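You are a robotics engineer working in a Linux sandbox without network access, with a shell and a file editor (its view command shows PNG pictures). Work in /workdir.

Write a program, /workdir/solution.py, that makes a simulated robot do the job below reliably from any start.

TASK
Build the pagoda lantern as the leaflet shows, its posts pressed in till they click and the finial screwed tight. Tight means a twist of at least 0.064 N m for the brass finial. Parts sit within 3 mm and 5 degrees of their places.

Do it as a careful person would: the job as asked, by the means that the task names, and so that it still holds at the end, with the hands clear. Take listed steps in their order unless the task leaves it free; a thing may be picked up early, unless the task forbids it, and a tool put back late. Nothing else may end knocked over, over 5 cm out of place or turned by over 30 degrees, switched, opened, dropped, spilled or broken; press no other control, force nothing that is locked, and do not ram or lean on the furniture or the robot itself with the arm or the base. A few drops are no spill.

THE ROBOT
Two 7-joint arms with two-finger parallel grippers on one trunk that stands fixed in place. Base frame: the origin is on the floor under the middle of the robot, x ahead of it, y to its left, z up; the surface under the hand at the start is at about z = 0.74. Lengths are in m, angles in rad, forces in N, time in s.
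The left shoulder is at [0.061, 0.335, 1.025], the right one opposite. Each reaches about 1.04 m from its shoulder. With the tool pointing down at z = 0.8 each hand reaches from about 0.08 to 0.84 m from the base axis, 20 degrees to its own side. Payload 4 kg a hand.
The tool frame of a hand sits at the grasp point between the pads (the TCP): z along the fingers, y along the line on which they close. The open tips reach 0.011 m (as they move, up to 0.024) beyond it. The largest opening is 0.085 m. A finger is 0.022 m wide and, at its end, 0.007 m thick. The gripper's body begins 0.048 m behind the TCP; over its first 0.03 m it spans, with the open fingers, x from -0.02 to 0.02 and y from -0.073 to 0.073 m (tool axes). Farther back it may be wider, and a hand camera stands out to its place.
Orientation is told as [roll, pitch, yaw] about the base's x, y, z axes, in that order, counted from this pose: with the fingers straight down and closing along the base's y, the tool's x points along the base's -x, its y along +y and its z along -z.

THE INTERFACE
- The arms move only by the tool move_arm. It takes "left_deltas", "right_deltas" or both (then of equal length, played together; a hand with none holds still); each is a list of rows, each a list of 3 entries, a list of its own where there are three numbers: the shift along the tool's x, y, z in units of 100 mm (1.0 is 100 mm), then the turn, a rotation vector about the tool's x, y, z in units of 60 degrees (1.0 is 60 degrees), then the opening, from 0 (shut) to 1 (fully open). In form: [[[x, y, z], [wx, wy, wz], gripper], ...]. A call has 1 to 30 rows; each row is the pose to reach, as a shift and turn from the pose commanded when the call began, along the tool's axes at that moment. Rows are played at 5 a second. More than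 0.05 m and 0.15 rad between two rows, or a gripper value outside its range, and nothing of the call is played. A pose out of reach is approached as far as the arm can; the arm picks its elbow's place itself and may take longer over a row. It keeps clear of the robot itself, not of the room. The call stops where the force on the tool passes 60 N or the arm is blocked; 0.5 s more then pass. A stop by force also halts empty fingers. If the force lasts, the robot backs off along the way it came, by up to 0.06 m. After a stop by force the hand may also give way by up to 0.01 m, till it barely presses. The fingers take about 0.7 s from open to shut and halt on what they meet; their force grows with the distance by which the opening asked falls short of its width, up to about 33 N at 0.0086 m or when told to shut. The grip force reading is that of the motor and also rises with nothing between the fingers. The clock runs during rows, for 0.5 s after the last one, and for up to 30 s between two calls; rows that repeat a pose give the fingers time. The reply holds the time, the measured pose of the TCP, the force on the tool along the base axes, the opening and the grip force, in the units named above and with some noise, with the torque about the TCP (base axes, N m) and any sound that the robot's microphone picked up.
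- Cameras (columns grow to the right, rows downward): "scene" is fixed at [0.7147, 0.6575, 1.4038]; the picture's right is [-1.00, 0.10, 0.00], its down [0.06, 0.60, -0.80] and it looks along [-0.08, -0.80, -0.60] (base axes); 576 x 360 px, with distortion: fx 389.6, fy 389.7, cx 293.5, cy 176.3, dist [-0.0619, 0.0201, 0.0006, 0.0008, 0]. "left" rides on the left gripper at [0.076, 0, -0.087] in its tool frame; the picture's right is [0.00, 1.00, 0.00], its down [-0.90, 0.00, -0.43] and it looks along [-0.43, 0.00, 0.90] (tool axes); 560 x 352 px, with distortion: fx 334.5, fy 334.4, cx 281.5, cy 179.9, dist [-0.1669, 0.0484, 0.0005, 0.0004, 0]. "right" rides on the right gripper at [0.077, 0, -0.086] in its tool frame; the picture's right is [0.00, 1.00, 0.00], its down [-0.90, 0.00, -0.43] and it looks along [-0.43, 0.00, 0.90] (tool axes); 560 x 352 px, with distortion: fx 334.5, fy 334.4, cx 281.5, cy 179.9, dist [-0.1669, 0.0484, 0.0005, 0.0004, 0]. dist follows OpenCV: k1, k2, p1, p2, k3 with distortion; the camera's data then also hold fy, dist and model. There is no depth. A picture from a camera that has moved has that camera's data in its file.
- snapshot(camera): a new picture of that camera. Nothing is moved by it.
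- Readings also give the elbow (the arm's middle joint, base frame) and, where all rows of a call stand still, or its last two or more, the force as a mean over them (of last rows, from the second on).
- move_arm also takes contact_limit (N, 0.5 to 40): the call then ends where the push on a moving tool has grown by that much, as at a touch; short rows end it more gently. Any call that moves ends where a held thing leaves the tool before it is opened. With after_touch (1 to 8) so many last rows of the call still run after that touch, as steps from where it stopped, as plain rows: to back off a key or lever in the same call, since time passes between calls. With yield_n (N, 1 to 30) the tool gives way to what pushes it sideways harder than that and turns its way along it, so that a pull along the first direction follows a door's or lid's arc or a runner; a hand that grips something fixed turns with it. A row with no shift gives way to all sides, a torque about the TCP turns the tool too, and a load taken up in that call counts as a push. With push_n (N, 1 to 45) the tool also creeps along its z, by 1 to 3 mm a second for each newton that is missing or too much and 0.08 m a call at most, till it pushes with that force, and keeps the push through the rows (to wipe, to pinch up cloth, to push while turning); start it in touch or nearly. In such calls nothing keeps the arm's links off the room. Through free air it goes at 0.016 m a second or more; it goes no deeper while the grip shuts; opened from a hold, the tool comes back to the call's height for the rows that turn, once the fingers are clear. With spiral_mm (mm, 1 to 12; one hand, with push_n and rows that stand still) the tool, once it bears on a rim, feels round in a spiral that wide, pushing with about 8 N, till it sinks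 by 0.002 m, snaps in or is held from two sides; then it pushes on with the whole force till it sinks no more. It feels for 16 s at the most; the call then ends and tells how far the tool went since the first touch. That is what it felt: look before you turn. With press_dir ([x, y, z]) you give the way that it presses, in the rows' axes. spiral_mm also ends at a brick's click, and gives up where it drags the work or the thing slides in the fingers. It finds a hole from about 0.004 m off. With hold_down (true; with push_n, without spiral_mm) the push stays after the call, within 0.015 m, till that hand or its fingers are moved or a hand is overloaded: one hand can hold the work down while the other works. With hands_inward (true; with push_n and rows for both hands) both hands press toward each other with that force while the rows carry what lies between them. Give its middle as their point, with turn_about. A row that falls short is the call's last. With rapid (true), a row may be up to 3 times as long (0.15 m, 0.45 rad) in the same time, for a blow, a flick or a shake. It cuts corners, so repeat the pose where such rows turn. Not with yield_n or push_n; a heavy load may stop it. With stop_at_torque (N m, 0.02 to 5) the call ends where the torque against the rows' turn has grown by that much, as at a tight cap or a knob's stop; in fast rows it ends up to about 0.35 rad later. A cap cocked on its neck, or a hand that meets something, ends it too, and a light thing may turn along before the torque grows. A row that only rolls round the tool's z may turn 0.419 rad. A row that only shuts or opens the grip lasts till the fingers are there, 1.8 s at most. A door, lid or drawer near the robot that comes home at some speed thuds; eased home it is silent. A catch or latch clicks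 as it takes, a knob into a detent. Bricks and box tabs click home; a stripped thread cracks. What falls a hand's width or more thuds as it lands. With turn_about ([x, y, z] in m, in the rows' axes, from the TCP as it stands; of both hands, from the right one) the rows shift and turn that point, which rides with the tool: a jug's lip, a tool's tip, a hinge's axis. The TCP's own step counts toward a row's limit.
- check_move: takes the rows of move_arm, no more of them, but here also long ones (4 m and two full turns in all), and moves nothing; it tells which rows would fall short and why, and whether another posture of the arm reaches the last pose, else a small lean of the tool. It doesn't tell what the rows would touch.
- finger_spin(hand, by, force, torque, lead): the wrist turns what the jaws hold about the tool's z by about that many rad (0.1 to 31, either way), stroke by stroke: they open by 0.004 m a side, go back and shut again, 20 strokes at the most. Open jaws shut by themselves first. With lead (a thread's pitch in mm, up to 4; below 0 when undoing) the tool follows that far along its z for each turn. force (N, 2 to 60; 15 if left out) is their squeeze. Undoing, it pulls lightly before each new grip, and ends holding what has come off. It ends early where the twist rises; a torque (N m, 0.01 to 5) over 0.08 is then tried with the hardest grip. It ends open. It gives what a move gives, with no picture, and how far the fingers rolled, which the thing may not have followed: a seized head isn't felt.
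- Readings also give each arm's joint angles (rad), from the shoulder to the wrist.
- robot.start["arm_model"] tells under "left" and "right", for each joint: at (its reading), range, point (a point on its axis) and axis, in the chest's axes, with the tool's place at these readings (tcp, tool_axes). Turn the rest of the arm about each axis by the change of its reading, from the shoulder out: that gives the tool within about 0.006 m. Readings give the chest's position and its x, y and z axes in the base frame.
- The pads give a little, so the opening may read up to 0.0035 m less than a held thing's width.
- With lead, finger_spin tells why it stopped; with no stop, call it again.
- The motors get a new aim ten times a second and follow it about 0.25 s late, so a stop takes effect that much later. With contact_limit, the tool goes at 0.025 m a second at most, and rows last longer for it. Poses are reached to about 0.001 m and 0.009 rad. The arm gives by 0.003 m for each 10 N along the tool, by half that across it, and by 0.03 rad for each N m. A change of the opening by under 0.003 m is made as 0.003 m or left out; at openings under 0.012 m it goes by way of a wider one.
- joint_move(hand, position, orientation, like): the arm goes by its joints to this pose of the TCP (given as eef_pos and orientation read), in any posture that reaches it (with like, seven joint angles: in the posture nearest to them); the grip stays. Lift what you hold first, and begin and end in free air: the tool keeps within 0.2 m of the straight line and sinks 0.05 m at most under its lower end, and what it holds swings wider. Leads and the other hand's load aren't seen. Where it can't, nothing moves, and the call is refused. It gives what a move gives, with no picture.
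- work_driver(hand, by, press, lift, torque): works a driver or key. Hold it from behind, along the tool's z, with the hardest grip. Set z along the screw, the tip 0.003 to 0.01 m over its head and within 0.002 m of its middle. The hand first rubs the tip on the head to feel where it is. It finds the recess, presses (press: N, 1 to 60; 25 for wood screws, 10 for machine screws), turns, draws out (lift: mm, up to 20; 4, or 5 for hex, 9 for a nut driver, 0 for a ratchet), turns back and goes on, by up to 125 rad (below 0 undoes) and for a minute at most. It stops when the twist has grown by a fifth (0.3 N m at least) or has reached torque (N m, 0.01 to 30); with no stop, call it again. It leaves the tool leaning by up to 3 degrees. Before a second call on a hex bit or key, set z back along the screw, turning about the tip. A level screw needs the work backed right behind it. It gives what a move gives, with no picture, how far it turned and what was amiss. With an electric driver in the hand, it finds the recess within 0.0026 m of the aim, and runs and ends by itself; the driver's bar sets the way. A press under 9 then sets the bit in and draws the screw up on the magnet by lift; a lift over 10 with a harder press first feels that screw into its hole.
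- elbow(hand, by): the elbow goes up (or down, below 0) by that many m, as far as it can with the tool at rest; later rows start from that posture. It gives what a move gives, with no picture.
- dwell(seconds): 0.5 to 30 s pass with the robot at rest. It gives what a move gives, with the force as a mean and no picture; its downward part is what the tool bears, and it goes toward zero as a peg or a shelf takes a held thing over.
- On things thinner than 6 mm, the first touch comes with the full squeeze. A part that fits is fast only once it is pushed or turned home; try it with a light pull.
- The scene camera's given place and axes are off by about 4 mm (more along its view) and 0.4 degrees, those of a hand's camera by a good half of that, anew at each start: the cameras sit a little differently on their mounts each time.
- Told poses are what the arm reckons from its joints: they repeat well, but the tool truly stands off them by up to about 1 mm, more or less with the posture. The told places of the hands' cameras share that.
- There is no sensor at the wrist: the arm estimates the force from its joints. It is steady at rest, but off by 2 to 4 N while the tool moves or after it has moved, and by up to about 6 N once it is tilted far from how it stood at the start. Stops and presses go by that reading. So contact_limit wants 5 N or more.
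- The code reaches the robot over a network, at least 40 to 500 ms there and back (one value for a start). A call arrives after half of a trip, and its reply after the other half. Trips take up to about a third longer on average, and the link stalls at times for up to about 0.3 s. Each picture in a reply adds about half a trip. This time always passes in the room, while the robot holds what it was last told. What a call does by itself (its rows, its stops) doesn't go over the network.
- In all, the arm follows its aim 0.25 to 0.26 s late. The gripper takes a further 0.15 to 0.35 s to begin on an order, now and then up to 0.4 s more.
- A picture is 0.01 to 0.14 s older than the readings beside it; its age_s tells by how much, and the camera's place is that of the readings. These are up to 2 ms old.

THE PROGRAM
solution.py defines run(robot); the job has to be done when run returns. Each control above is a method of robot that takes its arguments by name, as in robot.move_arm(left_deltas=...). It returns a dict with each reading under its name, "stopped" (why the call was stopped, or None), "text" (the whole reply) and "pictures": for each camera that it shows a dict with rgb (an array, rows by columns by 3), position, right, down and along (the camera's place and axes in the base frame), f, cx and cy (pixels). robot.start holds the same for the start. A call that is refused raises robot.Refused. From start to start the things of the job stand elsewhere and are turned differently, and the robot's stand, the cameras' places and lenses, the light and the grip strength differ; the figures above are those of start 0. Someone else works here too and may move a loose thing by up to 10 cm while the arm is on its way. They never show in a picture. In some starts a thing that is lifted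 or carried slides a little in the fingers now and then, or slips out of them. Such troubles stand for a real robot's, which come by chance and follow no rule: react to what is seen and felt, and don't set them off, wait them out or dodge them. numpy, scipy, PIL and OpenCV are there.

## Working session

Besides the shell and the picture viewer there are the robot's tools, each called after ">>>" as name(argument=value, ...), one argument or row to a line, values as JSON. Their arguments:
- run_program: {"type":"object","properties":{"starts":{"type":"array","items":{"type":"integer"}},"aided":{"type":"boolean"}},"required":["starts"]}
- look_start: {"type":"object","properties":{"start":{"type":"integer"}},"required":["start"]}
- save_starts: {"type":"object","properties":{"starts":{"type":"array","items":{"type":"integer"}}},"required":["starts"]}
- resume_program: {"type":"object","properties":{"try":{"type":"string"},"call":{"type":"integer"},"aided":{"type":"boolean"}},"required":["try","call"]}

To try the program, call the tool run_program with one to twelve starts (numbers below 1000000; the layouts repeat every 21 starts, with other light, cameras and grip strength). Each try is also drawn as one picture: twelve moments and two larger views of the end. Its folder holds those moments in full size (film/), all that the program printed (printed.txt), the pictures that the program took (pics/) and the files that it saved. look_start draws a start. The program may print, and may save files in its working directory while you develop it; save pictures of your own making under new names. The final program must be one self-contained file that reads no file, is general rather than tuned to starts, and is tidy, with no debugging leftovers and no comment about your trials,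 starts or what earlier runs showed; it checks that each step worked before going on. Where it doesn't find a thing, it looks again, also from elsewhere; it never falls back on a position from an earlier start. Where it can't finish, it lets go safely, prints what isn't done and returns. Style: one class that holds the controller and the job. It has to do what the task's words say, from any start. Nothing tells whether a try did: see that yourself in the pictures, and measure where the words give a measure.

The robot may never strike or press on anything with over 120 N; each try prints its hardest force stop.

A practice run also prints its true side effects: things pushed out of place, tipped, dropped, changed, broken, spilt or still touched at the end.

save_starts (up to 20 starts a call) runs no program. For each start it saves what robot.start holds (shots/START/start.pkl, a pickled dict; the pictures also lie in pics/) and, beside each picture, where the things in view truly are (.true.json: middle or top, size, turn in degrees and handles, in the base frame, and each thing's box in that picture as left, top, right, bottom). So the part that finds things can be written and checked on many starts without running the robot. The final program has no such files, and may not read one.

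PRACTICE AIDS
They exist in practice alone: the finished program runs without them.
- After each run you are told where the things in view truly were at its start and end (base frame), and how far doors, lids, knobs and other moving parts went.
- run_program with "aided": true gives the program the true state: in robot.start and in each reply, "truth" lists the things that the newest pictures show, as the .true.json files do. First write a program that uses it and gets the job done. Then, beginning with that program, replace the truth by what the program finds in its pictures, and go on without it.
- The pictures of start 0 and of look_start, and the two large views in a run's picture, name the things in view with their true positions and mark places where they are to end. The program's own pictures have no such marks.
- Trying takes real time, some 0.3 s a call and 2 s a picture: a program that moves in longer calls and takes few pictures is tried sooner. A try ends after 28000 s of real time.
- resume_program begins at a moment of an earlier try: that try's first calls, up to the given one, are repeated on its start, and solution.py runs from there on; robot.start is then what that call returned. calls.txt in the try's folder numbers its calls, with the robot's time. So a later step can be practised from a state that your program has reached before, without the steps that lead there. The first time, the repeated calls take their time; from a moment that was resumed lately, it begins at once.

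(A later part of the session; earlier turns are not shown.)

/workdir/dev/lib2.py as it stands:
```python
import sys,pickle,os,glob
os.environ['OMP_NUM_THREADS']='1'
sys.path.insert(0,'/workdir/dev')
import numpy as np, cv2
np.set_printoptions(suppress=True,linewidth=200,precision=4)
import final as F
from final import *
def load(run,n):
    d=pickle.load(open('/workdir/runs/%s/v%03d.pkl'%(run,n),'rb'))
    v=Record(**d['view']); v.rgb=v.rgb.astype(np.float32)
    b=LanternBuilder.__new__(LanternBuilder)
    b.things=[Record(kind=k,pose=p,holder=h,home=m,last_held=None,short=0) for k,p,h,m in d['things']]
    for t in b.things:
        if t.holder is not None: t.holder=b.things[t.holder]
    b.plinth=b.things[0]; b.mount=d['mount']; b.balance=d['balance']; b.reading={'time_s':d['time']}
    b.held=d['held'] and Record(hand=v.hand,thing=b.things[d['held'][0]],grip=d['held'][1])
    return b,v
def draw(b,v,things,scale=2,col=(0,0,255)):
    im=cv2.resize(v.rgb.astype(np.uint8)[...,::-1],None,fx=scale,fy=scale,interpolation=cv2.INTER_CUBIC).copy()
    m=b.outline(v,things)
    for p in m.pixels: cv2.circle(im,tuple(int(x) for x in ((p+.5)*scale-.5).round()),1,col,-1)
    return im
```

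```bash
cd /workdir; cat > /tmp/endm.py <<'E'
import cv2,glob,numpy as np,sys
run=sys.argv[1]
tiles=[]
for d in sorted(glob.glob(f'runs/{run}_start*'),key=lambda s:int(s.split('start')[1])):
    f=sorted(glob.glob(d+'/film/*.png'))[-1]
    a=cv2.imread(f)
    h,w=a.shape[:2]
    a=cv2.resize(a[60:340,200:480],(280,280))
    b=cv2.imread(sorted(glob.glob(d+'/pics/*.png'))[-1])
    b=cv2.resize(b[:,104:456],(280,280))
    t=np.hstack([a,b]); cv2.putText(t,d.split('_')[-1],(5,18),0,0.6,(0,0,255),2); tiles.append(t)
while len(tiles)%3: tiles.append(np.zeros_like(tiles[0]))
cv2.imwrite(f'view/end{run}.png',np.vstack([np.hstack(tiles[i:i+3]) for i in range(0,len(tiles),3)]))
E
cp /tmp/endm.py dev/endm.py; python3 dev/endm.py 044; cp solution.py dev/solution_044.py; cat dev/log.py dev/mkresume.py dev/resume_tail.py dev/mk.sh
```

```text
import pickle as _pk, time as _tm, builtins as _bi
_log=open('log.txt','w',buffering=1); _S=Record(n=0,truth=[],b=None,depth=0)
np.set_printoptions(suppress=True,linewidth=200)
def print(*a):
    _bi.print(*a,file=_log)
    if str(a[0]).startswith(('Not','Done','Setback')): _bi.print(*a)
def _wrap(name,show):
    f=getattr(LanternBuilder,name)
    def g(self,*a,**k):
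        _S.b=self; r=f(self,*a,**k); s=show(self,r,*a,**k)
        if s: print('%6.1f'%self.reading['time_s'],name,s)
        return r
    setattr(LanternBuilder,name,g)
def _call(self,r,control,**k):
    if control=='snapshot': return
    x=[l[:110] for l in self.reading['text'].split('\n') if not l.startswith(('left_','right_','left j','right j','chest','time_s')) and 'changed by as much' not in l and 'grown by' not in l]
    return x and control+' '+str(x)
_wrap('call',_call)
_q=open('q.txt','w',buffering=1)
def _cq(s,r,control,**k):
    h=k.get('hand') or k.get('camera') or ('left' if 'left_deltas' in k else 'right')
    _bi.print(h,s.reading['time_s'],*s.reading[h+'_joint angles'],*tool_numbers(s.measured(h)).round(4),s.reading[h+'_opening'],*s.reading[h+'_contact_force'],file=_q)
_wrap('call',_cq)
_NAMES={'lantern plinth':'plinth','grooved post':'post','post block':'post block','fretwork pane':'pane','pane block':'pane block','pink votive':'votive','pagoda roof':'roof','brass finial':'finial'}
class _Robot:
    def __init__(s,r): s._r=r
    def __getattr__(s,n): return getattr(s._r,n)
    def snapshot(s,**k):
        r=s._r.snapshot(**k); _S.truth=r.get('truth') or []; return r
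def _look(s,v,hand):
    _S.n+=1; v.n=_S.n; v.truth=_S.truth
    _pk.dump(dict(view={**vars(v),'rgb':v.rgb.astype(np.uint8)},time=s.reading['time_s'],mount=dict(s.mount),balance=dict(s.balance),
      things=[(t.kind,t.pose,None if t.holder is None else [o is t.holder for o in s.things].index(True),t.home) for t in s.things],
      held=s.held and ([o is s.held.thing for o in s.things].index(True),s.held.grip)),open('v%03d.pkl'%_S.n,'wb'))
_wrap('look',_look)
def _err(t,views):
    c=placed(t.pose,np.array([[0,0,BOXES[t.kind][-1][3]/2]]))[0]
    ts=[x for v in views for x in v.truth if _NAMES.get(x['name'])==t.kind]
    if not ts: return ''
    x=min(ts,key=lambda x:np.linalg.norm(c-x['centre'])); return 'err %s tilt %s'%(((c-x['centre'])*1e3).round(1),x['tilt'])
_fit=LanternBuilder.fit
def _f(s,t,views,slack,*a,**k):
    b=t.pose; q=_fit(s,t,views,slack,*a,**k)
    if (q>0.3 or len(views)==1) and slack is not ANYHOW: print('%6.1f'%s.reading['time_s'],'  fit v%d'%views[-1].n,t.kind,'q %.2f'%q,'d',((t.pose[:3,3]-b[:3,3])*1e3).round(1),_err(t,views))
    return q
LanternBuilder.fit=_f
_wrap('calibrate',lambda s,r,v:' '.join('%s %s %s'%(h,(s.mount[h][:3,3]*1e3).round(1),(Rotation.from_matrix(s.mount[h][:3,:3]).as_rotvec()*1e3).round(1)) for h in HANDS))
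def _map(s,r,v):
    h=s.heights(s.things); im=np.dstack([np.clip((h-TABLE)*1700,0,255),s.bare*120,(s.clutter>TABLE)*160]).astype(np.uint8); cv2.imwrite('map%03d.png'%_S.n,im[::-1,::-1])
    _pk.dump(dict(things=[(t.kind,t.pose,None if t.holder is None else [o is t.holder for o in s.things].index(True),t.home) for t in s.things],clutter=s.clutter,bare=s.bare,shoulder=s.shoulder),open('state%03d.pk'%_S.n,'wb'))
    return 'cpu %.0f'%_tm.process_time()
_wrap('map_table',_map)
_wrap('take',lambda s,r,p:'%s %s %s cost %.1f %s op %.4f cpu %.0f'%(p.thing.kind,p.hand,r,p.cost,tool_numbers(s.aim[p.hand]).round(3).tolist(),s.reading[p.hand+'_opening'],_tm.process_time()))
_wrap('descend',lambda s,r,g:'short %.1f off %s'%(r*1e3,(((s.measured(s.held.hand)@np.linalg.inv(s.held.grip))[:2,3]-g[:2,3])*1e3).round(1)))
_wrap('lower',lambda s,r,*a,**k:'%s short %.1f %s'%(s.held.thing.kind,r*1e3,tool_numbers(s.aim[s.held.hand]).round(3).tolist()))
_wrap('press',lambda s,r,p,*a:'%s height %.1f %s'%(p.kind,r*1e3,s.clicked))
_wrap('push',lambda s,r,h,f,*a,**k:'%s F %s'%(f,s.reading[h+'_contact_force']))
_wrap('put_aside',lambda s,r,t,*a:'%s -> %s %s up %.2f'%(t.kind,r,t.pose[:3,3].round(3),t.pose[2,2]))
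_wrap('bring_plinth_into_reach',lambda s,r:'%s %.2f cpu %.0f'%(s.plinth.pose[:3,3].round(3),yaw_of(s.plinth.pose),_tm.process_time()))
_wrap('unwind',lambda s,r,h:'%s q %s'%(h,s.reading[h+'_joint angles']))
_wrap('pin_down',lambda s,r,t,v:'%s %.2f up %.2f %s %s'%(t.kind,r,t.pose[2,2],middle(t).round(3),_err(t,v)))
_wrap('find',lambda s,r,t,v:s.bare is not None and '%s %s'%(t.kind,r))
_run=run
def run(robot):
    try: _run(_Robot(robot))
    except Exception:
        import traceback; print(traceback.format_exc()); _bi.print('CRASH',traceback.format_exc()[-300:])
_wrap('regrip_pane',lambda s,r,*a:'op %s'%s.reading[s.held.hand+'_opening'])
"""usage: mkresume.py run n [stop]  -> dev/resume_tail.py ; state at view n (held part above its seat)"""
import sys,base64,zlib; sys.path.insert(0,'/workdir/dev')
from lib2 import *
run,n=sys.argv[1],int(sys.argv[2]); stop=len(sys.argv)>3
d=pickle.load(open('/workdir/runs/%s/v%03d.pkl'%(run,n),'rb')); p=pickle.load(open('/workdir/runs/%s/v%03d.pkl'%(run,n-1),'rb'))
st=pickle.load(open([f for f in sorted(glob.glob('/workdir/runs/%s/state*.pk'%run)) if int(f[-6:-3])<=n][-1],'rb'))
v=d['view']; S=dict(things=d['things'],held=d['held'],mount=d['mount'],balance=d['balance'],hand=v['hand'],rig=np.linalg.inv(v['told'])@v['tool'],origin=p['things'][d['held'][0]][1],clutter=st['clutter'],bare=st['bare'],shoulder=st['shoulder'])
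open('/workdir/dev/resume_tail.py','w').write('''
import base64,zlib
_ST=_pk.loads(zlib.decompress(base64.b64decode(%r)))
def _init(s,robot):
    S=_ST; s.robot=robot; s.reading=robot.start; s.shoulder=S['shoulder']; s.aim={h:s.measured(h) for h in HANDS}
    s.opening={h:FULL_OPENING for h in HANDS}; s.opening[S['hand']]=0.0
    s.rig={S['hand']:S['rig']}; s.mount=S['mount']; s.balance=S['balance']; s.reach=REACH; s.clicked=False
    s.things=[Record(kind=k,pose=p,holder=h,home=m,last_held=None,short=0) for k,p,h,m in S['things']]
    for t in s.things:
        if t.holder is not None: t.holder=s.things[t.holder]
    s.plinth=s.things[0]; s.clutter=S['clutter']; s.bare=S['bare']
    t=s.things[S['held'][0]]
    s.held=Record(hand=S['hand'],thing=t,grip=S['held'][1],origin=S['origin'],holder=[o for o in s.things if o.kind==t.kind+' block'][0],rule=(OTHER_GRIPS if S['held'][1][2,3]<0.08 else GRIPS)['pane'])
    ss=np.concatenate(seats(t.kind)); w=s.plinth.pose@ss; seat=ss[np.argmin(distance(w,t.pose)+abs(w[:,:3,:3]-t.pose[:3,:3]).sum((1,2)))]
    s.fetch=lambda k:seat
    try:
        s.insert(t.kind); s.finish_pane(t); t.home=True; print('Done with the held part')
    except Setback as e: print('Setback',e)
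    del s.fetch
    if %r: s.build=lambda:None
LanternBuilder.__init__=_init
'''%(base64.b64encode(zlib.compress(pickle.dumps(S))),stop))

import base64,zlib
_ST=_pk.loads(zlib.decompress(base64.b64decode(b'eJzt3Qm4XWV9L/4wi3hReqsFsRVvRXECrNXrgB7HYgkZCGFKgEggEBQDhkThelHQymSoIAcpKlakf3BAHPgrlelghVarVC+IUNFSnAIOwL3OiJebrDc/JCtnZ09rnXevdT7f5/n4mJOTZL/D2uu7OWvtffLm5+267YwiJ43vsmrLFUuPXnbU8eOHjO+y5hfHHXP0shVLx1c9YdnKNx534q6LDj92+ZJd37jymBVHH7Z8+WEnjq96zKLlSw4/dtnxK5avPHzF+Lnjq7YovnN81VbLjkjfcu74zBnvGn/VJovHTxufN77LzE1mbj5z81PHl261aosjVpx43JK1f2jTI184fsbp6fc3W7XJHuOzZ8/e66E1Kf5n5owV44vPeNXJZ+/08TceePa9E6/d8ew9XvrLm8dmrMuHz33o6XtP/Ghsz/T1iVPXfV/8/s7/+58u+9YzPvfw90ceKnLf2Cf3vOt//PHlqzf4/fVz/9j4mocx+4wVayZp8+XHHnvk+NItl269dmxLt1l/ZP91zWM96Zf/9bTD/+99Y1dteuaSX8wef/jvfus+f3bd6+5fPfaP6esTJ6z7vvj9+/76v53176ddN1H+1+OxXt73Y330cccev2Knxccce/gbNvqIl17w0CE7ffW+sb94wnP/+z1bX/vwv/CVF9x8zp4nf2/sZenrE69b933x+xfddtLjL7z2xo6P+LIBHvFhy5b08Ihv+/33vvCZ2++b+O2mz3pg98d84eFHcNCTX7Ttt7/0/bFfp6+PfWvd98Xvb7bn4qVvO+l/VbgftnzzsSuOfvOSjT7aR119+DHfueCrY9/d403H7Dn2h0dz8W+u/T8PXfejsa+nr4/97Kr0ffH773zTna+csceGuzcexSUfuGGnTy+/u6dHO3PG6cXDPfLoZUcfdsxGH+71T/zxP1z1tJsnjr7tpp///af+cDAtvPjObZ76u7vHjklfH7th3ffF7z/28U877Y/2uLXKg23tBt7oY133xDD2V+ueAOJveerlv95mt5tWj71m3RPGuieGh//tb5zyrIknnf9PHR/r219/zYpzt+9nape+YmOP85x1//7LS49z9nY33TRx3Q/GxtY9ztNKj/PkG9/5tZ/93bVT9jg7zee2J2716qM/88OO8/nV/3H1MV8/bzz7fN7z+L94x+0Td3eczw+8aPMnvn3lxyp8nGs26ZrnrI1u0su+dN6uq1feO7HTPx34Z+/74C0P/+Xb/sfhBxz84tVjT05fn7h43ffF78++9ZdXf/bHF3V8sBf1ffwvPXSQZ9UvvmKTr3//ts7Pqp+95T9/sNPjb+n4OD/xpAVHvOTO3g78mZud0fVx7vTtZxy2xfn3TvzkSy+66f985eax+e/95GOu+KN9xp5z7hfu3eq1Pxp7z4de/8VffeXmiU322vOxa7/vDeefcvHHrps1Mf+tz57xJx+5fuyKT1y4x1V37zn2y7tm/fNnX7zvxI2Xz3vo92se51/f9Iyz3rz9z3p/gtr4w9zlE0983GVn3DKx2T733Xf/CX9Y1tc+7gX7fO+v7x771dzi62NPW/d98fuHbXnTRX/+3n/sOJ0f6XfZl6zafOmSY44Yn/mYjT3cL970nT0uWHjfxN8+7cg/Pn378YlX3b3Do7Y74isTM37+uVcs+y9vGDvs15s/a5v7z5244fSPXvz6Nb3lbzd73rZfWHjkxMn/7c9uWvGzV4/d9qLZV5x9xFfGPv2jp5/59ZX7ju2+aKsDnnPIfRPHHfqChd/9l8/29HBPXdMi33jsymUrxtcW0s2PWXLkxp/+d3zvj7f/yZopuensRy/51K4HT/zzPnc95dX/edzEkbscuuXR3z5q7NHbXnrJp/Y7eOyE/e8+/ddrvu/iWXf++Lq3LB575WOvOfXKW39z3bZnrL5m1+8cN/aDZ3z4r/7h1MUTe7z1p/9x95rv+4vTNvnJWy55c0+PedUWy48+aunGH+crjllw6f1r/97frXzSJ583e+wl71x8xXtev2zs04tuv2yr2xeMPfdPf/v2iXNnTSw5+xl/8/0133fmzm+ce8qWKyfueuPYO//j0NdM/P3WO176uhXLJr406573/3zTlWPXP/4FP751zfedOP8DT3nSnyzp6XGuXLXV4sOOOWzZ4UvWTu7Sd234eDdb84vHrWnkf/mHRr70jyfr44/5ySHLx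3736pVjH7nm1OLvXrpq8r/tA2u+97uvO3PsBy/827HvHTW+7nFsvvSwZUeML33Xqs3WzNxG5+1NW/z/E5992WvHXvj+bSfWHqHPv+qKd628Zv7EjO3f9tT7Lx0bO+Wbt33pMT/86cRH33v4a1/02p3Gjvz+ZasvOPmOibljJ6za7Xd/P/b2J2465/w1vz700gv2uefeA8Z2e+lLfvroH/507P7XLv3gIW+6prf13fLYNQ/z6GUdH+jj1n8RM/mUnbz6+mN2efEd901sd/xPF1/+on+ceOKjlmz5/W0Wjp2/+6U/fePl3x+75427/sf/etE/jr36SSf9fO33/dXON73q0DPnjz3qT7/5kXvu+PrYqi/f/Zbn/+7AsdfdcufnHtzkgLGbvnDu2363ZkpO+s7zH3/Vf/b25Lpqq8OPWblixZLlG45l1tmbzLpm01N72wCvnPEn2834h+NeOgYAAAAAAAAAAAAAAAAAAAAAAAAAAAAAAAAAAAAAAAAAAAAAAAAAAAAAAAAAAAAAAAAAAAAAAAAAAAAAAAAAAAAAAAAAAAAAAAAAAAAAAAAAAAAAAAAAAAAAAAAAAAAAAAAAAAAAAAAAAAAAAAAAAAAAAAAAAAAAAAAAAAAAAAAAAAAAAAAAAAAAAAAAAAAAAAAAAAAAAAAAAAAAAAAAAAAAAAAAAAAAAAAAAAAAAAAAAAAAAAAAAAAAAAAAAAAAAAAAAAAAAAAAAAAAAAAAAAAAAAAAAAAAAAAAAAAAAAAAAAAAAAAAAAAAAAAAAAAAAAAAAAAAAAAAAAAAAAAAAAAAAAAAAAAAAAAAAAAAAAAAAAAAAAAAAAAAAAAAAAAAAAAAAAAAAAAAAAAAAAAAAAAAAAAAAAAAAAAAAAAAAAAAAAAAAAAAAAAAAAAAAAAAAAAAAAAAAAAAAAAAAAAAAAAAAAAAAAAAAAAAAAB1u+rbew0k9+MGAIBe6LsAALRR9Na7dpxZ2OyE3sT3670AAIwyfRcAgDYq99ydL0zmPpDMevzek4rfj+9veu8d9DoO2in3fgQAqhPnd303f8didOTejwDA8OK83qnnvnvF3oX3fXZy8ftN773leej1Og7aqWn7FwDoTN+dfB5y9y30XQCgGtO973Ybf6frOGinpu5jAKAzfVffRd8FgOlg0N7X1H4wbM+nnZr++g0A6Ezf1XfRdwFgOhj0vq2m9YF4nPH4yz33+tuTO+fMYhqJdS/33tgnTdnfAEBn+q6+O53puwAwfbT9/fnLfTeuz4ifa0f/2f3K5Bk/o81inWPdYx/EvtB3AaB99F19dzrRdwGAtum170YfWn7mbFos1lnfBQDaQt9F3wUA2mzQvnv10+fQIvouANBW+i76LgDQZsP23S1upMn0XQCg7fTd6U3fBQDarqq+O3vxXBpE3wUApgt9d3rSdwGA6aLqvnv+Q4wyfRcAmG703elF3wUAppu6+u5dH9yHEaLvAgDTlb47Pei7AMB0VXfffeaL55GRvgsATHf6brvpuwDAdDdVfff425hK+i4AQKLvtpO+CwCQTHXfvXbFvtRI3wUAWJ++2y76LgDA+nL13S3/aD4V0ncBACan77aDvgsAMLncfXfOpxiGvgsAsHH6brPpuwAAGzcqffeCvfejD/ouAEBv9N1m0ncBAHozan33e/ewMfouAEB/9N1m0XcBAPozqn33WaftzyPouwAAg9F3m0HfBQAYzKj33RVPPWBa03cBAIaj7442fRcAYDhN6bvXfXF60XcBAKqh744mfRcAoBpN67tbLTqw1fRdAIBq6bujRd8FAKhWU/vu3AfbRd8FAKiHvjsa9F0AgHo0ve++/4KDGk3fBQCol76r7+q7AECbtaXvfv8FCxpF3wUAmBr6rr6r7wIAbda2vvvsb442fRcAYGrpu/quvgsAtFlb+u6tuy8ovOPLybmvW1h485tGg74LAJCHvqvv6rsAQJuNWt+97ofJgrfuX/jkdgcULvpo8uSXH1jY/vbkbccdVHjV1gsKh34kueElCwvH3ZpMbHtwFvouAEBe+q6+q+8CAG02VX13968lly3at7DwF8k2Z84vnL3TfoWvXplcNGf/woOrk389+YDCgzscWDj1iuSQWQcVTlyd3HzKgsJhT1pY2OnK5DHzDi486rKpoe8CAIwGfVff1XcBYHqK83nbz+vD9t1XXJOcvtfcwgl3JMuW7VP47abzCjf8XXLObvsWdvuX5MRF8wvzf5N87Jz9Ckc8a//CW25Mblt0QOHEB5L55x1YWLz7QYULv5rMOGpB4dRNFxae/aHk3hcdXPjXW5N5f31ILfRdAKAp9F19V9/VdwGgjeI8fteOM9fT1vN7r333vTcnZx08u7D3T9Y5aU7h/O3mFt5zafLll+1T+PW3ktXHz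isct/W+hTdfnNz10vmFD9+eXHL8foW7t92/cPDHk9+/5oDCDXcll510YOEzOxxU+Mbnki3mLSjMuTf5+JkLC094+sGFc76U7PC6Qwof+FE19F0AoCn0XX1X39V3AaCNyj135wvX19beW+67cx9I3r1i78K/P5isWDWr8PydZhdO+XyycvacwlmrkxWnzC38csd9Cj/+fPLCefMK//az5ENn7Fv44M7zC9d/Mdni0P0KSx5IvvO+/QtHPe+AwmbfSC4/5sDCkVsfVHjmJclvXrmg8PU7k8v/58LCeTscXHjH55OV+x5S0Hf1XQCYLvRdfVff1XcBoI069dzofaGtvbfT+G/Zde/Cz29Mli+aVXjOA8mHz5tdOPW5cwpX35Q87fVzC1dtuU/hDRcnf/nyeYXHfjf57Yn7Fu57wvzCvVckv5q7X2GLe5Md3r1/4Xm7HFCYe2OyfPGBhfMfSiY+eFDhnhctKDzhtuQ1KxYWVm53cOHSyxP3q+m7ADBd6Lv6rr6r7wJAm8X5u9xz4+f5Ib7e1vP9qH2ucPS76HvR/6IPRj+Mvhj9Mfpk9Mvom9E/fd6EvgsA042+m+i7+q6+CwDtFOfx+Pl99Nvrb0/i5/nx+227rmG6XM8Q/XOq6bsAQG76rr6r7+q7ANBmcT6PXhfvvxXn+/h1W69raPv7kUXfzE3fBQBy0Xf1XX1X3wWANovzevy8PnpdfH5u/H5br2to6+cJR78cNfouADDV9F19V9/VdwGgzeL8Hvdhxc/rQ/Tftl7XMOz7kL3imuT0veYWTrgjWbZsn8JvN51XuOHvknN227ew278kJy6aX5j/m+Rj5+xXOOJZ+xfecmNy26IDCic+kMw/78DC4t0PKlz41ST65KjTdwGAqaLv6rv6rr4LAG0W5/l4f624Dyt+bl++rqFt5/+p+pyJ3b+WXLZo38LCXyTbnDm/cPZO+xW+emVy0Zz9Cw+uTv715AMKD+5wYOHUK5JDZh1UiP7YNPouAFA3fVff1Xf1XQBoszjfx+cmhOi/cZ1D3M/WtvvWRu1zhK/7YbLgrfsXPrndAYWLPpo8+eUHFra/PYm+2HT6LgBQF31X3x0F+i4AUJeHz/vrPg83Pj8hrmto+31ro9Z3o9dFz4veFz0wemFb6bsAQNX0XX13lOi7AEDVHu5p6z4vIT4/IT5Poe33rTWt704X+i4AUBV9V98dRfouAFCV+PxbfXe0++50pe8CAMPSd/XdUabvAgDDivP/WavnFNyvNlp9F30XABiOvqvvNoG+CwAMKs77r7gm8XkTo9F3mZy+CwD0S9/Vd5tE3wUA+lX+POHpcp9aGLW+S2/0XQCgV/quvttE+i4A0Ks4z8f1C5d8Imn7fWphVPoug9F3AYBu9F19t8n0XQCgmzi/x31p0XPL1zG07T61kLvvUg19FwDoRN/Vd9tA3wUAOonzerzfWFy/0PbrGEKuvks99F0AoEzf1XfbRN8FAMrifB7XK0S/bft1DGGq+y5TQ98FAIK+q++2kb4LAIQ4j0efjesWrr89aet1DGGq+i556LsAgL6r77aZvgsAxPk7rlOIXlvuuW27jiHU3XcZDfouAExf+q6+Ox3ouwAwfcV5O3psufe2veeWxx3XdcR9evE+bfF5HPG5y6c+d07h6puSp71+biF6FaNJ3wWA6Uff1XenE30XAKavTv1vuvTc8nUc8b5s8bkb8TnLp3w+WTl7TuGs1Un0KJpB3wWA6Uff1XenE30XAKavch9sy3m9154b78MWfee9NydnHTy7sPdP1jlpTiF6E82k7wLA9KPv6rvTib4LANNX287n5fcd69Zzd78yOefZswuXfCKJfkS76LsAMP207Xyu76LvAgBt1Ov7jnXqudGDmB70XQCgafRd9F0AoM0GvU8tem/0H6aHWHd9FwBoCn0XfRcAmA4G7b1MT7EPYl/EPtF3AYBRpe+i7wIA00GvvTd+js30VO65bf18bQCgffRd9F0AYDro1nvj/iSmJz0XAGg6fRd9FwCYDsq9N+5HgrX0XACg6fRdNkbfBQDaIvoMTCb3/gQAGFbuPsVoy70/AQAAAAAAAAAAAAAAAAAAAAAAAAAAAAAAAAAAAAAAAAAAAAAAAAAAAAAAAAAAAAAAAAAAAAAAAAAAAAAAAAAAAAAAAAAAAAAAAAAAAAAAAAAAAAAAAAAAAAAAAAAAAAAAAAAAAAAAAAAAAAAAAAAAAAAAAAAAAAAAAAAAAAAAAAAAAAAAAAAAAAAAAAAAAAAAAAAAAAAAAAAAAACqdtW399qo3I8PAACGoe8CADDKuvXVbu7acWZhsxPWF1/XewEAyEnfBQCgjbr11V7tfGEy94H1xdf1XgAActB3AQBoo3LPLffVWY/fuy+37Jq8e8X69F4AA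HLQdwEYZd7nBxhUt54bPfV9n+3Pz29M/v3B5PrbE70XgEHou8Cg9F0ARln5POV8AfSq154bPfXOObP6snxRsmJVEl/XewHoh74LDErfBWAUdHq+73Secr4Auhm05+5+ZfKMn/XmOQ+sL/pvXOcQ97N53gKY3vRdoGr6LgCjoHw+6vQ5nd7PHejVsD33nGfPLiw/sz/Rf+Pvi/vZ4n3L4vMpPE8BTC/6LlA1fReAUdDpfNTtczo7vZ+78wgQ4nkgnhf67bkfPi/5/tZzClc/fePi+13PwCgr//ck+w/qp+8CddF3YUP6Lkydfj/Hs/w5nc4fQCednl/i+SKeP3rtuY9dkWxx4+RWzk5O+fzswvN3SuJ9yeLzJ7wf2Wjr1APbsi7l4yJeB3a6jrBt44cc9F2gLvouw+ybtvY9fRemXrefM3b7nE73fwBlvd6fFs8j0Uejn3bquWetTt4+b25h9uLk/O2SvU+ak/xkduGsg5P33jyrMOznTjStdzTlcXbaN+Xr6Zr+eqTbcdHpOsJufTj3uKAJ9F2gavruaGjK4+y0b/RdfReqUu670Vujx3b6nM7c9384zsmh288Zp1ru+eg0P/2+71j00ein0Vc79dw33JiccEdy+l7JK66ZUzj1uckln5hdiOsj4nqJQXtvp89PH7V1Kz/eTr09937pdd80/bqTXo+LOI+WryPs1IfrmoemzCv0Q9+F3uXut/ruXH13gHXQd0d7fPou1K/Xvlv+nM5c9390ex5nequ7X3b6OetUq2r/1zU/g36eRPTT6KvRX6PPRs+9b/d9Cr/cMfm3s+cW9tw6OeHUOYW4HiKujxi095bfj7Hbz53rXrfy+pV/XV6HTr099+uuXvdNU+8v7Pe4iP9+VL6OsNyHu83DoOvl/Eqb6bu0ib6bd770XX13kMev7+q7UJdOx2H5fYLiuoXouVXf/9Ht8XU7nzoum6XpfbTb+/XVrarzfV3zNWjPLd+fFn01+mv02ei3b7g4ueKo5Ivfm1uI+9fi+oe4HmLQ3lv++XL8utPPnetet07r161XdertVb/uquv1UdXnl6l6nuv39V+cb8vXEcZ/V4rzcrfXZYOul/MrbaTvknPf6bv6rr6r7+q7+i7UpdfjsNP7BFV9/0e/vaXT87jjsr/1z6XpfbT8eSvlnzvWbdjjqtvxX/X89Ntzy/enRX+NPhv9do/7k0OvTb78siSud4j72gbtveV+UX4/xk4/dx523QZ9/u72eqNTb6/qdVfdr4+qPr+UTfX5tdNxEf9dKa4fjP+uFOfhXl+XDbpezq+0ib47vem7+q6+q+/qu/quvktbDXocdnqfoKru/+i3t5TPp20/LpvWN9veR8uft1I+H9dt2OOqW8+oa3767bnl9x2LPhv99i9fPq/w6R2TuL4h7mMbtPeW+0X558vl92Osat26PW/1+jql0+uNTr192Nddw/bmXl8fVX1+CcNej9Hr68h+X/8tPzOJ827896ZeX5cNul6dzq8xX205r9Ju+m4z6bv6rr6r7+q7+q6+S9tU3W+qOg7L7xNU1f0f/faWOK5H7f6FutetKX2z7X00ek70oehH8fPHulR1XPXaM6qen0F77sP9dV2fjX57w98l7zwlWfTYZNDeG89v5X5R/vly/Lr89UHXrdefx3d7/u62/zv19kHXudeeVdXro6rPL1Vdj9Hr68h+r+u5+ulJp/++1O112aDrVf79mC99lzrou/quvqvv6rv6rr6r7+q7tFFd/abq4zDeJ6iq+z/6fR4sH9d13b+Qu5fW1U9z32/V9D4aPSf6UPSj+PljXao6rnrtGVXPT/TJQXtu9Nnotz/6TfJvP0sG7b3xfBav46NfnPL5pPzz5fh1+ev9rlu/P4/v9fm70/7v1Nv7Xd9+e1ZVr4+qPr9UdT1Gv68je72uJz5nZdDXZcOul75LnfRdfVff1Xf1XX1X39V39V3aqNvPq0btOIzzRFX3f/T7PBjHdV33L4xKL62rn+a+36rpfTT2d/Sh6Efx88eqVX1c9dozqp6f6JPRLwftudFvL1u073r67b3xPmfxeRbRL/Y+KVk5O4nHHesRvy5/vdd1G/Tn8b0+f3fa/516e7/r22vPqvr1UdXHQVXXY/T7OrLX82t8fvagr8sGXS99lzrpu/quvqvv6rv6rr6r7+q7tFG/9yGMynEY56eq7v/o93mwrvvjRq2X1tVPc91v1ZY+Gueb6EPRj6IvbXFjtao+rvrtGVXPT/TL6JuD9tyXfW19vfbeeF+z+PyK+Jzi6Bfnb5fE89rVNyWxHvHr8te7rduwP4/v9/m70+uN8jr1u7699qyqXx9VdRxUfT1Gv68j+71fc9DXZf2ul75LnfRdfVff1Xf1XX1X39V39V3arN/7EEbtOKzq/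o9+nwfruj9u1HppXf001/1Wbemj0XNiv0c/ir4U56dh1XVc9dszqp6f6JfRNx/+HOA+e+5dL52/nm69N97HLD6vIj6X+Jc7JifcMbfwnkuTFackT3t9EusSvy5/vdO6VXW9V7/P3932f7e+XtZvz6r69VFVx0HV12MM+jqy1/s1B31d1ut66btMBX1X39V39V19V9/Vd/VdfZc26/c+hFE7Dqu6/6Pf58G67o8btV5aVz+d6vut2tZHo+dEH4p+FH3p/IeqUddx1W/PqHp+ol9G34z+GX201557+cfX16n3xvuWxedTxOcQ73H/PoX7P5YsW5ZE/47HedWWSaxL/Lr89fK6VX2916DP3532f6e+3kmvPauu10dVHQdVX48x6OvIXu/XHPR1Waf1enje9V2mkL6r7+q7+q6+q+/qu/quvkub9Xsfwqgdh1Xd/9Hv82Bd98eNWi+tq59O9f1Wbeuj0XPi/BP7P/rSXR+sRl3H1aDXHVQ1P9Evo29G/4w+Gv20W8998pP2W0+59+73rX0L165I7tghOf2f5xU+9tbkmS9Ofrtp8utv7VP48eeTeJ6LdSk//5XXrerPtxj2+bvT/u/U1zvptWfV9fpo2OOgrusxhn0d2e1+zUFfl5XXK/49fZcc9F19V9/Vd/VdfVff1Xf1Xdps0PsQRuU4rOr+j36fB+u+j2dUemld/XSq7rdqax+N4yD6UPSj6EvRnwZV93E16HUHVc9P9M3on9FHo59GX+3Uc//sjPXF1++9Yn7hKfskC3+xb2Huh5KJOclxWye7f21eIfr26mOTF85Loo/H445fl79e1+dbVPX8Xd7/nfp6J732rKqP1+h5wx4HdV2PMezryG73aw76uizmL+ZZ3yUnfVff1Xf1XX1X39V39V19lzYb9D6EUTkOq7r/o9fnwbrvjxu1XlpXP52q+63a2kdjv0cfin4Ux0P0p+NvG0zdx9Wg1x1UPT/RN6N/Rh+Nfhp9NfpruecueWB9Hzsnuf05yclfn194/luSD+6cHHLHvoVdLkjiuolzdkviccX9co/9bhLrE78uf72uz7eo6vm7vP/Lfb2bXntWXcfrsMdBXddjDPs6stv9moO+Lov51XcZBfquvqvv6rv6rr6r7+q7+i5tNux9CLmPw6ru/+j1ebDu++Pq/jnWqPz8f6rut2prH42eUz4fRV+K/hQ/l+9X3cfVsNcdVDU/0Tejf0YfjX4afTX6a/TZ6LdnHbV/4aRjk288OvnzT+xX+NXc5JsPzi/M+VTyf5cmb31mEv16t39J3nxx8qEzkt+emMT6xK9D3Z9vUfXzd+z/cl/vpN+eVfXxWtVxUNf1GMO+jux2v2avr8tivfRdRpG+q+/qu/quvqvv6rv6rr5Lmw17H0Lu47Cq+z96fR6cqvt4RqWX1tVP6+6bbe+j0XOiD0U/ir4U/WnLP5rfl6rvq6pqHcrXHVQ1P9E3o39GH41+Gn01+mv02ei3n749eXB18qzTkiOelfzprfsVvvU3yXYvSeb/Zn7h6dcm25yZnLgoifvjon/f94Qk1il+Her+fIu6nr/LPb6Tfq/3qPp4reo4qOt6jKpeR3a6X7Pb67L4fn2XUabv6rv6rr6r7+q7+q6+q+/SZsPeh5D7OKzq/o9enwen6j6eUemldfXTuvtmW/toue/E/o9+FH0p+lP0t15VfV9VXdcdVDU/0Tejf0YfjX4afTX6a/TZ6LdLZh1Q+JvDk4O3TMYu379w4cLk7m2T8768XyHud4s+ffZOSTyOD9+eXP/FJO6Xi3WKX0/V51vU9fxd7vHdXof1er1H1cfrsMdB3ddjVPU6stv9muXXZbE++i5NoO/qu/quvqvv6rv6rr6r79JmdX0OxFQdh1Xd/9HtebCu80fV6rpOoOp+WnffbGsfLfed6EPRj6IvRX+6YO/+VH1fVd3XHQw7P9E3o39GH41+Gn01+mv02ei3c29Mbrgr2e705KjnJc/8wf6FG9+ffPiAZOcdk+t+uF/hq1cmcT/cJccnWxyaxOOMdYpfT9XnW9Tdo7qtZ7/Xe1R9vA57HNR9PUZVryO73a8Zx02si75Lk+i7+q6+q+/qu/quvqvv6ru02bDvR9at98b7z9R9HA57/0e358Gpvo9nVHppXf207r7Z1j5a7jvRh6IfRV+K/hR96nv3bFxd91XVfd1BVfMT/TP6aPTT6KvRX6PPRr998ssPLCxfnGz2mOR9Vx1QOHVZ8rxdkrgOIvrzgrcmF81J4rqJ6Nvxvmdb3JvEesWvp+rzLep+/u623/u93qPq43XY46Du6zGqfh1Zvl8znhfi67GO8ffouzSBvqvv6rv6rr6r7+q7+q6+S5sN+nnCvfbeeP+u6FtxPUDV7xM07P0f3Z4Hp/o+nrp/jpX75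/9198229dGy6DvRh6IfRV+K/hR9Ku6z6qSu+6rqvu6gqvmJ/hl9NPpp9NXor9Fno9+efm0y+4fJL89J3vuq5MQHDijMuDJ524nJa1+ZfHK7JP7dt9yYHPzx5DvvS3Z4dxLrNdWfb1FXj4rH3WkdB73eo+rjddjjoO7rMap+HRn9No6z+HqMJ/7e+O8/cV6P83yc9/VdRom+q+/qu/quvqvv6rv6rr5Lm8W+Wr4oWbEqee/NyTnPnl2I6x167b3xPljxuQzxc/a4zyuuB4jeOOz7BA17/0e358Gpvo+n7p9j5f75f919s219tCz6T/Sh6EfRl6I/RZ9a8dSNq+u+qqrXoXzdQVXzE/0z+mj00+ir0V+jz0a/3eulBxWe8vrkMzsku/zbgYVvnpZstuc66/ryTrcdULjoo8m/npzctij5/WuSuI4i+nes11R/vkXVParT+7yVDXq9R9XH67DHQd3XY1T9OjLGH1+PPxfnvThvx3k8zutxno/zfvSA6AXRE/RdctB39V19V9/Vd/VdfVff1Xdps9hPP78x+fcHk9hvu1+Z9Np74+cV8bkU8Xm78bkM8f5d8XP2uB4gemM8T/b7PkHD3v8xavfxjNp9WFX307r7Ztv6aFn0n+hD0Y+iL0V/ij513RcnV/d9VVWvQ/m6g6rmJ/pn9NHop9FXo79Gn41++6yJ5Mr7k60uTp6zIDnuCcn2tx9YOObvk8uPSeJ+twd3SKJfx/1wm30jifc9i3Wb6s+3qLpHdXqft/I6Dnq9R9XH66DHwVRdj1H168j4evw9cZ6L83Sct+M8Huf1OM/HeT96QPSC6AnRG6JH6LtMBX1X39V39V19V9/Vd/VdfZc2i310y67Ju1ck19+e9Np74/3K4nMp4vOH43Nt4/N2431K4n2x4v6p+Dl79LF43ozjMp5fOr1P0LD3f4zafTx1/xwr98//6+6bbemjnUT/iT4U/Sj6UvSn6FNbLZpc3fdVVb0Ona47GHZ+on9GH41+Gn01+mv02ei3v3nlgsKPTkhuek5y4uqDCs+8JIl+fOHzku9umsS/c+oVyfzzkstOSuJxxf1x8Xin+vMtqupR3d7nrbyOg17vUfXxOuhxMFXXY1T1OjK+HusY54s4L8d5Os7bcR6P83qc5+O8Hz0gekH0hOgN0SOiV0TP0Hepg76r7+q7+q6+q+/qu/quvkubxf7Z+cJk7gNJr7033q8sPpciPn/49L3mFk64I1m2bJ9CfK5tvG9JvE9W3E8VP3ePfhbPo3GcxvNLPA/Fz2OHvf9j1O7jGbX7sKrup3X3zbb00U6i/0Qfin4UfSn6U/SpuQ9Oru77qqpeh07XHQw7P9E/o49GP42+Gv01+mz023d8OTl104WFu76woPDTlcn3X5Bs+vuDCu/4cvL+C5K3HZccMitZvHsS100cuXVy/kMHFuL9z6b68y2quv6k2/u8lddx0Os9qj5eBz0Opup6jGGfX+PrsY5xvojzcJyX4zwd5+04j8d5Pc7zcd6PHhC9IHpC9IZOPTd6R/SQ6CX6LsPQd/VdfVff1Xf1XX1X39V3abPYN3ftOLPQa++N9yuLz6WIzx/e+6Q5hfO3m1t4z6VJvC/Jr7+VxOfcxvXu8b5ZcX9V/Bw++lo8r8ZxG88v8bw07P0fo3Yfz6jdh1V1P627b7alj3YS/Sf6UPSj6EvRn6JPRb8qq/u+qqrXodN1B1XNT/TR6KfRV6O/Rp+NfvvhOcnKs5Kd9kyO2iKJPvz/nZ1scWhy6+7Jq7ZOok9f+NXkG59Lom/H44v3P5vqz7eo+vqTbu/zFuvY7/Ue/R6nvR6vgx4HU3U9xqDPr/H1WMc4X8R5N87DcV6O83Sct+M8Huf1OM/HeT96QPSC6AnRG6JHdOu50Uuip+i7DELf1Xf1XX1X39V39V19V99lOui198b7lcXnUsTnD5/y+WTl7DmFeN+RFafMLcT16z/+fPLCefMK8bm38fkI8T5acb9V/Fw++ls8z8ZxHM8v8XxU1fNj7vt4Ru0+rKr7ad19sy19tJOJDybRh6IfRV+K/hR9KvpV9Le676uqax06XXdQ1fxEH41+Gn01+mv02ei3u92enLfDwYXjbl1YuOW85L4Fya+emmz/iwWF+HsP/Uhy8ynJjKOSLeYlcT/cadsn8f5nU/35FlVff9Ltfd4Gvd6j3+O01+N12PsL674eo9/n1/h6rGOcLx7+7zPrzrtxHo7zcpyn47wd5/E4r8d5Ps770QOiF0RPiN4QPSJ6hZ7LVNB39V19V9/Vd/VdfVff1XeZDjr13ni/svhcivj84ec8kMT7isT16FfflDzt9XMLV225T+ENFyfxuYOP/W4Sn4Mbn5cQ76v18P1X635OH30unnfjuI7nl3jeGvb5Mfd9PKN2H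1bV/bTuvtn0PtrNPS9Kog9FP4q+FP0p+lT0q2d/M6n7vqq616HTdQfDzk/00ein0Vejv0afjX77XxYnX7kkufKI5AlPX+fehYUffCH5+JnJua9LbnhJctiTkrhOYs69CwpfvzP5mwuSGM9Uf75F1defdHuft36v94jjrd/jtNvxOuxxMFXXY/T6/Bpfj3WM80WcV+M8G+fdOA/HeTnO03HejvN4nNfjPB/n/egB0QuiJ0RviB4RvSJ6hp7LVNB39V19V9/Vd/VdfVff1XeZDmJ/xft/xPs9x/s/x/Xl8fl/8XmAVz99TmGLG5P4HMHzH0ru+uA+hXh/6uNvS65dsW8hPhc3Pj8h3mcr7seKn9tHv4vn4TjO4zwaz0+DPj/mvo9n1O7Dqrqf1t03m95Hu3nCbUn0oehH0ZeiP0Wfin715jcldd1X1W/vqPq6g2HnJ/po9NPoq9Ffo89Gv33yz5Lf/eUhhTt/cXDhyV9IVp+SLJqTfOYpyYzfLixEf97pyuTZH0ricbxmRRKPN8Y5VZ9vUdf1J72+z1uv13vE8dbr8dnr8Trs/YVTdT1Gt+fX+HqsY5wv4jwa59U4z8Z5N87DcV6O83Sct+M8Huf1OM/HeT96QPQCnxvMKNJ39V19V9/Vd/VdfVff1Xdpg/NmzkgZXzG+eNXmiw9bvmR86ZZLt545413jS7c5bXze+C4zN5l19iazrtn01PGlj1u16eLnjp9xevr6Zqs2+Z/js2fP3uuhNSn+Z+aMNX/LGa+8/jWbzxARERERERERERERERERERERERERERERERERERERERERERERERERERERERERERERERERERERERERERERERERERERERERERERERERERERERERERERERERERERERERERERERERERERERERERERERERERERERERERERERERERERERERERERERGRYbJJT9n4n43/N9nf1vnfXf9vGOZR9/unpR2xd6cmvc2zTNfk3p8bS+65kdFO7v3ZOblnRkY/ufdop+SeFxn95N6jkyf3rEgzknufTpbccyLNSO59umFyz4g0J7n3ajm550Oak9x7tZzc8yHNSe69Wk7u+ZDmJPdeLSf3fEhzknuvlpN7PqQ5yb1Xy8k9H9Kc5N6r5eSeD2lOcu/VcnLPhzQnufdqObnnQ5qT3Hu1nNzzIc1J7r1aTu75kOYk914tJ/d8SHOSe6+Wk3s+pDnJvVfLyT0f0pzk3qvl5J4PaU5y79Vycs+HNCe592o5uedDmpPce7Wc3PMhzUnuvVpO7vmQ5iT3Xi0n93xIc5J7r5aTez6kOcm9V8vJPR/SnOTeq+Xkng9pTnLv1Q2Te0akKcm9UzdM7hmRpiT3Tp0suedEmpHc+3Sy5J4TaUZy79PJM9njyj1TMmqZ+n3ZS+xd6Z6p35eDJ/dcyWgl937sJ7nnSkYrufdjP2neiOpdu+me3KvbT5o3onrXbron9+r2kyaOp+71m87Jvbb9pInjqXv9pnNyr20/aeJ46l6/6Zzca9tPmjieutdvOif32vaTJo6n7vWbzsm9tv2kieOpe/2mc3Kvbe9p5njqXb3pndxr23uaOZ56V296J/faTp7y42rueOpbOcm9tpPH3pXuyb22k6VN46lqnWSy5F7dDdOm0VS1SjJZcq9uOUYjvSX32m6Ydo2nmlWSyZJ7bcsxHuk1ude2HOORXpN7bcsxHuk9uVd3/bRrNPZuvcm9uuunXaOxd+tO7vV9ZNo0lrWpYn2kc3Kv7yPTprGsTRXrI52Se3XXT7tGY+/Wm9yru37aNRp7t87kXttyjEd6Te61Lcd4pPfkXt31067R2Lv1Jvfqrp92jcberTe5V3f9tGs09m69yb2666ddo7F3607u9X1k2jSWtalifaRzcq/vI9OmsaxNFesjnZN7fR+ZNo1lbapYH+mc3Ov7yLRpLGtTxfpI5+Re30emTWNZmyrWRzon9/o+Mm0ay9pUsT7SKblXd/20azT2br3Jvbrrp12jsXfrTO61Lcd4pNfkXttyjEd6Te61Lcd4pNfkXttyjEd6T+7VXT/tGo29W29yr+76addo7N16k3t110+7RmPv1pvcq7t+2jUae7fO5F7bcoxHek3utS3HeKT35F7d9dOu0di79Sb36q6fdo3G3q0zude2HOORXpN7bcsxHuk9uVd3/bRrNPZuvcm9uuUYjfSe3Ou7fto0Fnu37uRe33KMRXpL7tXdMG0aTVWrJJMl9+pOlvaMprp1kg2Te3UnS3tGU906yYbJvbqd0o7RVLtW8sjkXtvOacd4ql0teWRyr+3G0obxVL1e8ofkXtuNpQ3jqXq95A/JvbYbT/PHU/2KyR+Se3U3luaPpvr1kj8k9+puPE0fTR0rJim517Zbmj6eO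tZMUnKvbbc0fUTVr5hEcq9ttzR9RNWvmERyr233NHs89ayarE3ute2eZo+nnlWTtcm9tt3T7PHUs2qyNrnXtnuaPZ56Vk3WJvfa9pImj6eudZPRW+vJ0uTx1LVuMnprPVmaPJ661k1Gb60nS5PHU9e6yeit9WRp8njqWjcZvbWeLE0eT13rJqO31pOnueOpb+Uk99r2luaOp76Vk9xr21uaO576Vk5yr21vae546ls5yb22vaW546lv5ST32vaW5o6nvpWT3GvbW5o7nvpWTnKvbW9p7njqWznJvba9pbnjqW/lJPfa9pbmjqe+lZPca9tbmjue+lZOcq9tb2nueOpbOcm9tr2kyeOpa91k9NZ6sjR5PHWtm4zeWk+WJo+nrnWT0VvrydLk8dS1bjJ6az1ZmjyeutZNRm+tJ0uTx1PXusnorfWGafZ46lk1WZvca9s9zR5PPasma5N7bbun2eOpZ9VkbXKvbfc0ezz1rJqsTe617Zamj6eONZOU3GvbLU0fTx1rJim517Zbmj6eOtZMUnKvbbc0fTx1rJmk5F7bjaf5o6ljzSQl99puPM0fTR1rJim513ZjacNY6lgzScm9thtLG8ZSx5pJSu617Zx2jKSONZNI7tXtlHaMo44Vk0ju1Z0803cc0ntyr+7kmb7jkN6Te3UnSztGsTbVr5dEcq/t5GnLOOzdOpN7bSdLO0aRUv2KSST32k6WdowipfoVk0jutd0wbRlHSrWrJY9M7rXdMG0ZR0q1qyWPTO61LadNY1mbqtZJNkzutS2nTWNZm6rWSTZM7rUtp12jsXfrTO61Laddo7F360zutS3HeKTX5F7bcoxHek3utS2nXSMafjTSOblXt5x2jWj40Ujn5F7dcnLPhzQnufdqObnnQ5qT3Hu1nNzzIc1J7r1aTu75kOYk914tJ/d8SHOSe6+Wk3s+pDnJvVfLyT0f0pzk3qvl5J4PaU5y79Vycs+HNCe592o5uedDmpPce7Wc3PMhzUnuvVpO7vmQ5iT3Xi0n93xIc5J7r5aTez6kOcm9V8vJPR/SnOTeq+Xkng9pTnLv1XJyz4c0J7n3ajm550Oak9x7tZzc8yHNSe69Wk7u+ZDmJPdeLSf3fEhzknuvlpN7PqQ5yb1Xy8k9H9Kc5N6r5eSeD2lOcu/VcnLPhzQnufdqObnnQ5qT3Hu1nNzzIc1J7r1aTu75kOYk914tJ/d8SHOSe6+Wk3s+pDnJvVfLyT0f0pzk3qvl5J4PaU5y79Vycs+HNCe592o5uedDmpPce7Wc3PMhzUnuvVpO7vmQ5iT3Xi0n93xIc5J7r5aTez6kOcm9V8vJPR/SnOTeq+Xkng9pTnLv1XJyz4c0J7n3ajm550Oak9x7tZzc8yHDZGpXMPdeLWfqRi7VZ2pXMPde3TBTN3YZNNWs37BrPVU7svcMNx6ZilSzfu3bu3ZvMzLM+q39nkd+/2BrXv9O7D+DjEOmOsOsX3v3rt3bpORbuxw7s3umbvwybPKtXY6d2WsGGUdd8yQby6CrVt2/OmoZZBx1zZNsLIOuWnX/6qhlsDHUOVvSKTlmf6r3Yz8ZbAx1zpZ0So7Zn+r92E8GG0G98zUdMthsTv3cT9U+HCSDjaDe+ZoOGWw2p37up2of9p/BxlDfTDU7vc/P4Cth70YGG0N9M9Xs9D4/g6+EvZsy2CjqmaNmZdiZHWYdpjbV77pqMtgo6pmjZmXYmR1mHaY21e+6KjLYKOqYnyZm2NkdfB2mNnXtvuEy2CjqmJ8mZtjZHXwdpjZ17b7hMsgY6pmfJmb4+W3GjNa3/4bJIGOoZ36amOHntxkzWt/+GzyDjaCe+WleqpnjJsxnXftvmAw2gnrmp3mpZo6bMJ917b9hMtjjr2uGmpWqZrkJ81n9zhs+gz3+umaoWalqlpswn9XvvOHT26MuP/q6Z6oJqWqOmzGfVe65qtLboy4/+rpnqgmpao6bMZ9V7rlqMvhjrn+2RjtVznETUsVuqzaDP+b6Z2u0U+UcNyFV7LZqM/hj7vTd1c7Y6KbaWc6R/h7f4Husrgz+mDt9dz+z1+RUO8s50t/jG3yP1ZNhHvGwM9fsVD/TVTyaQf5Mr4+y3xHXncFG2OufbXOqn+kqHs0gf6bXR9nviOvOYCPs7U+2OYPNdT/zVv9dWP2t7CAjrjdVj3C6ZLC57mfe7N1uGXyEk//Z0d7T1cxIleu44d/8yH+ht/kcZAQbH0WdI64u1Y7Q3u03G/7Nj/wX7N2NZZgRTjbzvf2ddafKORnu7+r3X0u7ddjHV90cTc0cDJbhxjj59/Yyc/WmyjkZ7u/q91+zd/vJcCOc/Pt6mbsqUv+c1PUvTP6vVffv5Zq5qc1wY5z8+/rdg4Om/jmp61+Y/F+zd/tNHSMcfD+2cYa7p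d7xtnle7d3csXcHTx07xz7tJ2Zg0Ni7uWMGRit2qTQ19q6IiIiIiIiIiIiIiIiIiIiIiIiIiIiIiIiIiIiIiIiIiIiIiIiIiIiIiIiIiIiIiIiIiIiIiIiIiIiIiEizc95n1/2f8RXji1c96vilx6485ogly8dPGt9l1ebHLDlyxfjSLZduPXPGu8aXbnPa+LzxXWZuMnOzNb943KpNj3zh+Bmnp69ttvSPZ8+evddDa1L8z8wZa/62M161/fmnferPv3bN5WMn/u2X3/KMlbeO/fIL3z7z90vuHyv+sS2WH33U0k5//+1r/vRhW8/755knfnLsluU///rmb7p14pF/euXKXf8fRTA2nQ==')))
def _init(s,robot):
    S=_ST; s.robot=robot; s.reading=robot.start; s.shoulder=S['shoulder']; s.aim={h:s.measured(h) for h in HANDS}
    s.opening={h:FULL_OPENING for h in HANDS}; s.opening[S['hand']]=0.0
    s.rig={S['hand']:S['rig']}; s.mount=S['mount']; s.balance=S['balance']; s.reach=REACH; s.clicked=False
    s.things=[Record(kind=k,pose=p,holder=h,home=m,last_held=None,short=0) for k,p,h,m in S['things']]
    for t in s.things:
        if t.holder is not None: t.holder=s.things[t.holder]
    s.plinth=s.things[0]; s.clutter=S['clutter']; s.bare=S['bare']
    t=s.things[S['held'][0]]
    s.held=Record(hand=S['hand'],thing=t,grip=S['held'][1],origin=S['origin'],holder=[o for o in s.things if o.kind==t.kind+' block'][0],rule=(OTHER_GRIPS if S['held'][1][2,3]<0.08 else GRIPS)['pane'])
    ss=np.concatenate(seats(t.kind)); w=s.plinth.pose@ss; seat=ss[np.argmin(distance(w,t.pose)+abs(w[:,:3,:3]-t.pose[:3,:3]).sum((1,2)))]
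    s.fetch=lambda k:seat
    try:
        s.insert(t.kind); s.finish_pane(t); t.home=True; print('Done with the held part')
    except Setback as e: print('Setback',e)
    del s.fetch
    if False: s.build=lambda:None
LanternBuilder.__init__=_init
#!/bin/bash
cd /workdir; cat src/{a_head,a2_shapes,b_arm,c_plan,d1_fit,d2_find,d3_fallen,e_job}.py > dev/final.py
cat dev/final.py "$@" > solution.py; python3 -m py_compile solution.py && wc -l solution.py
```

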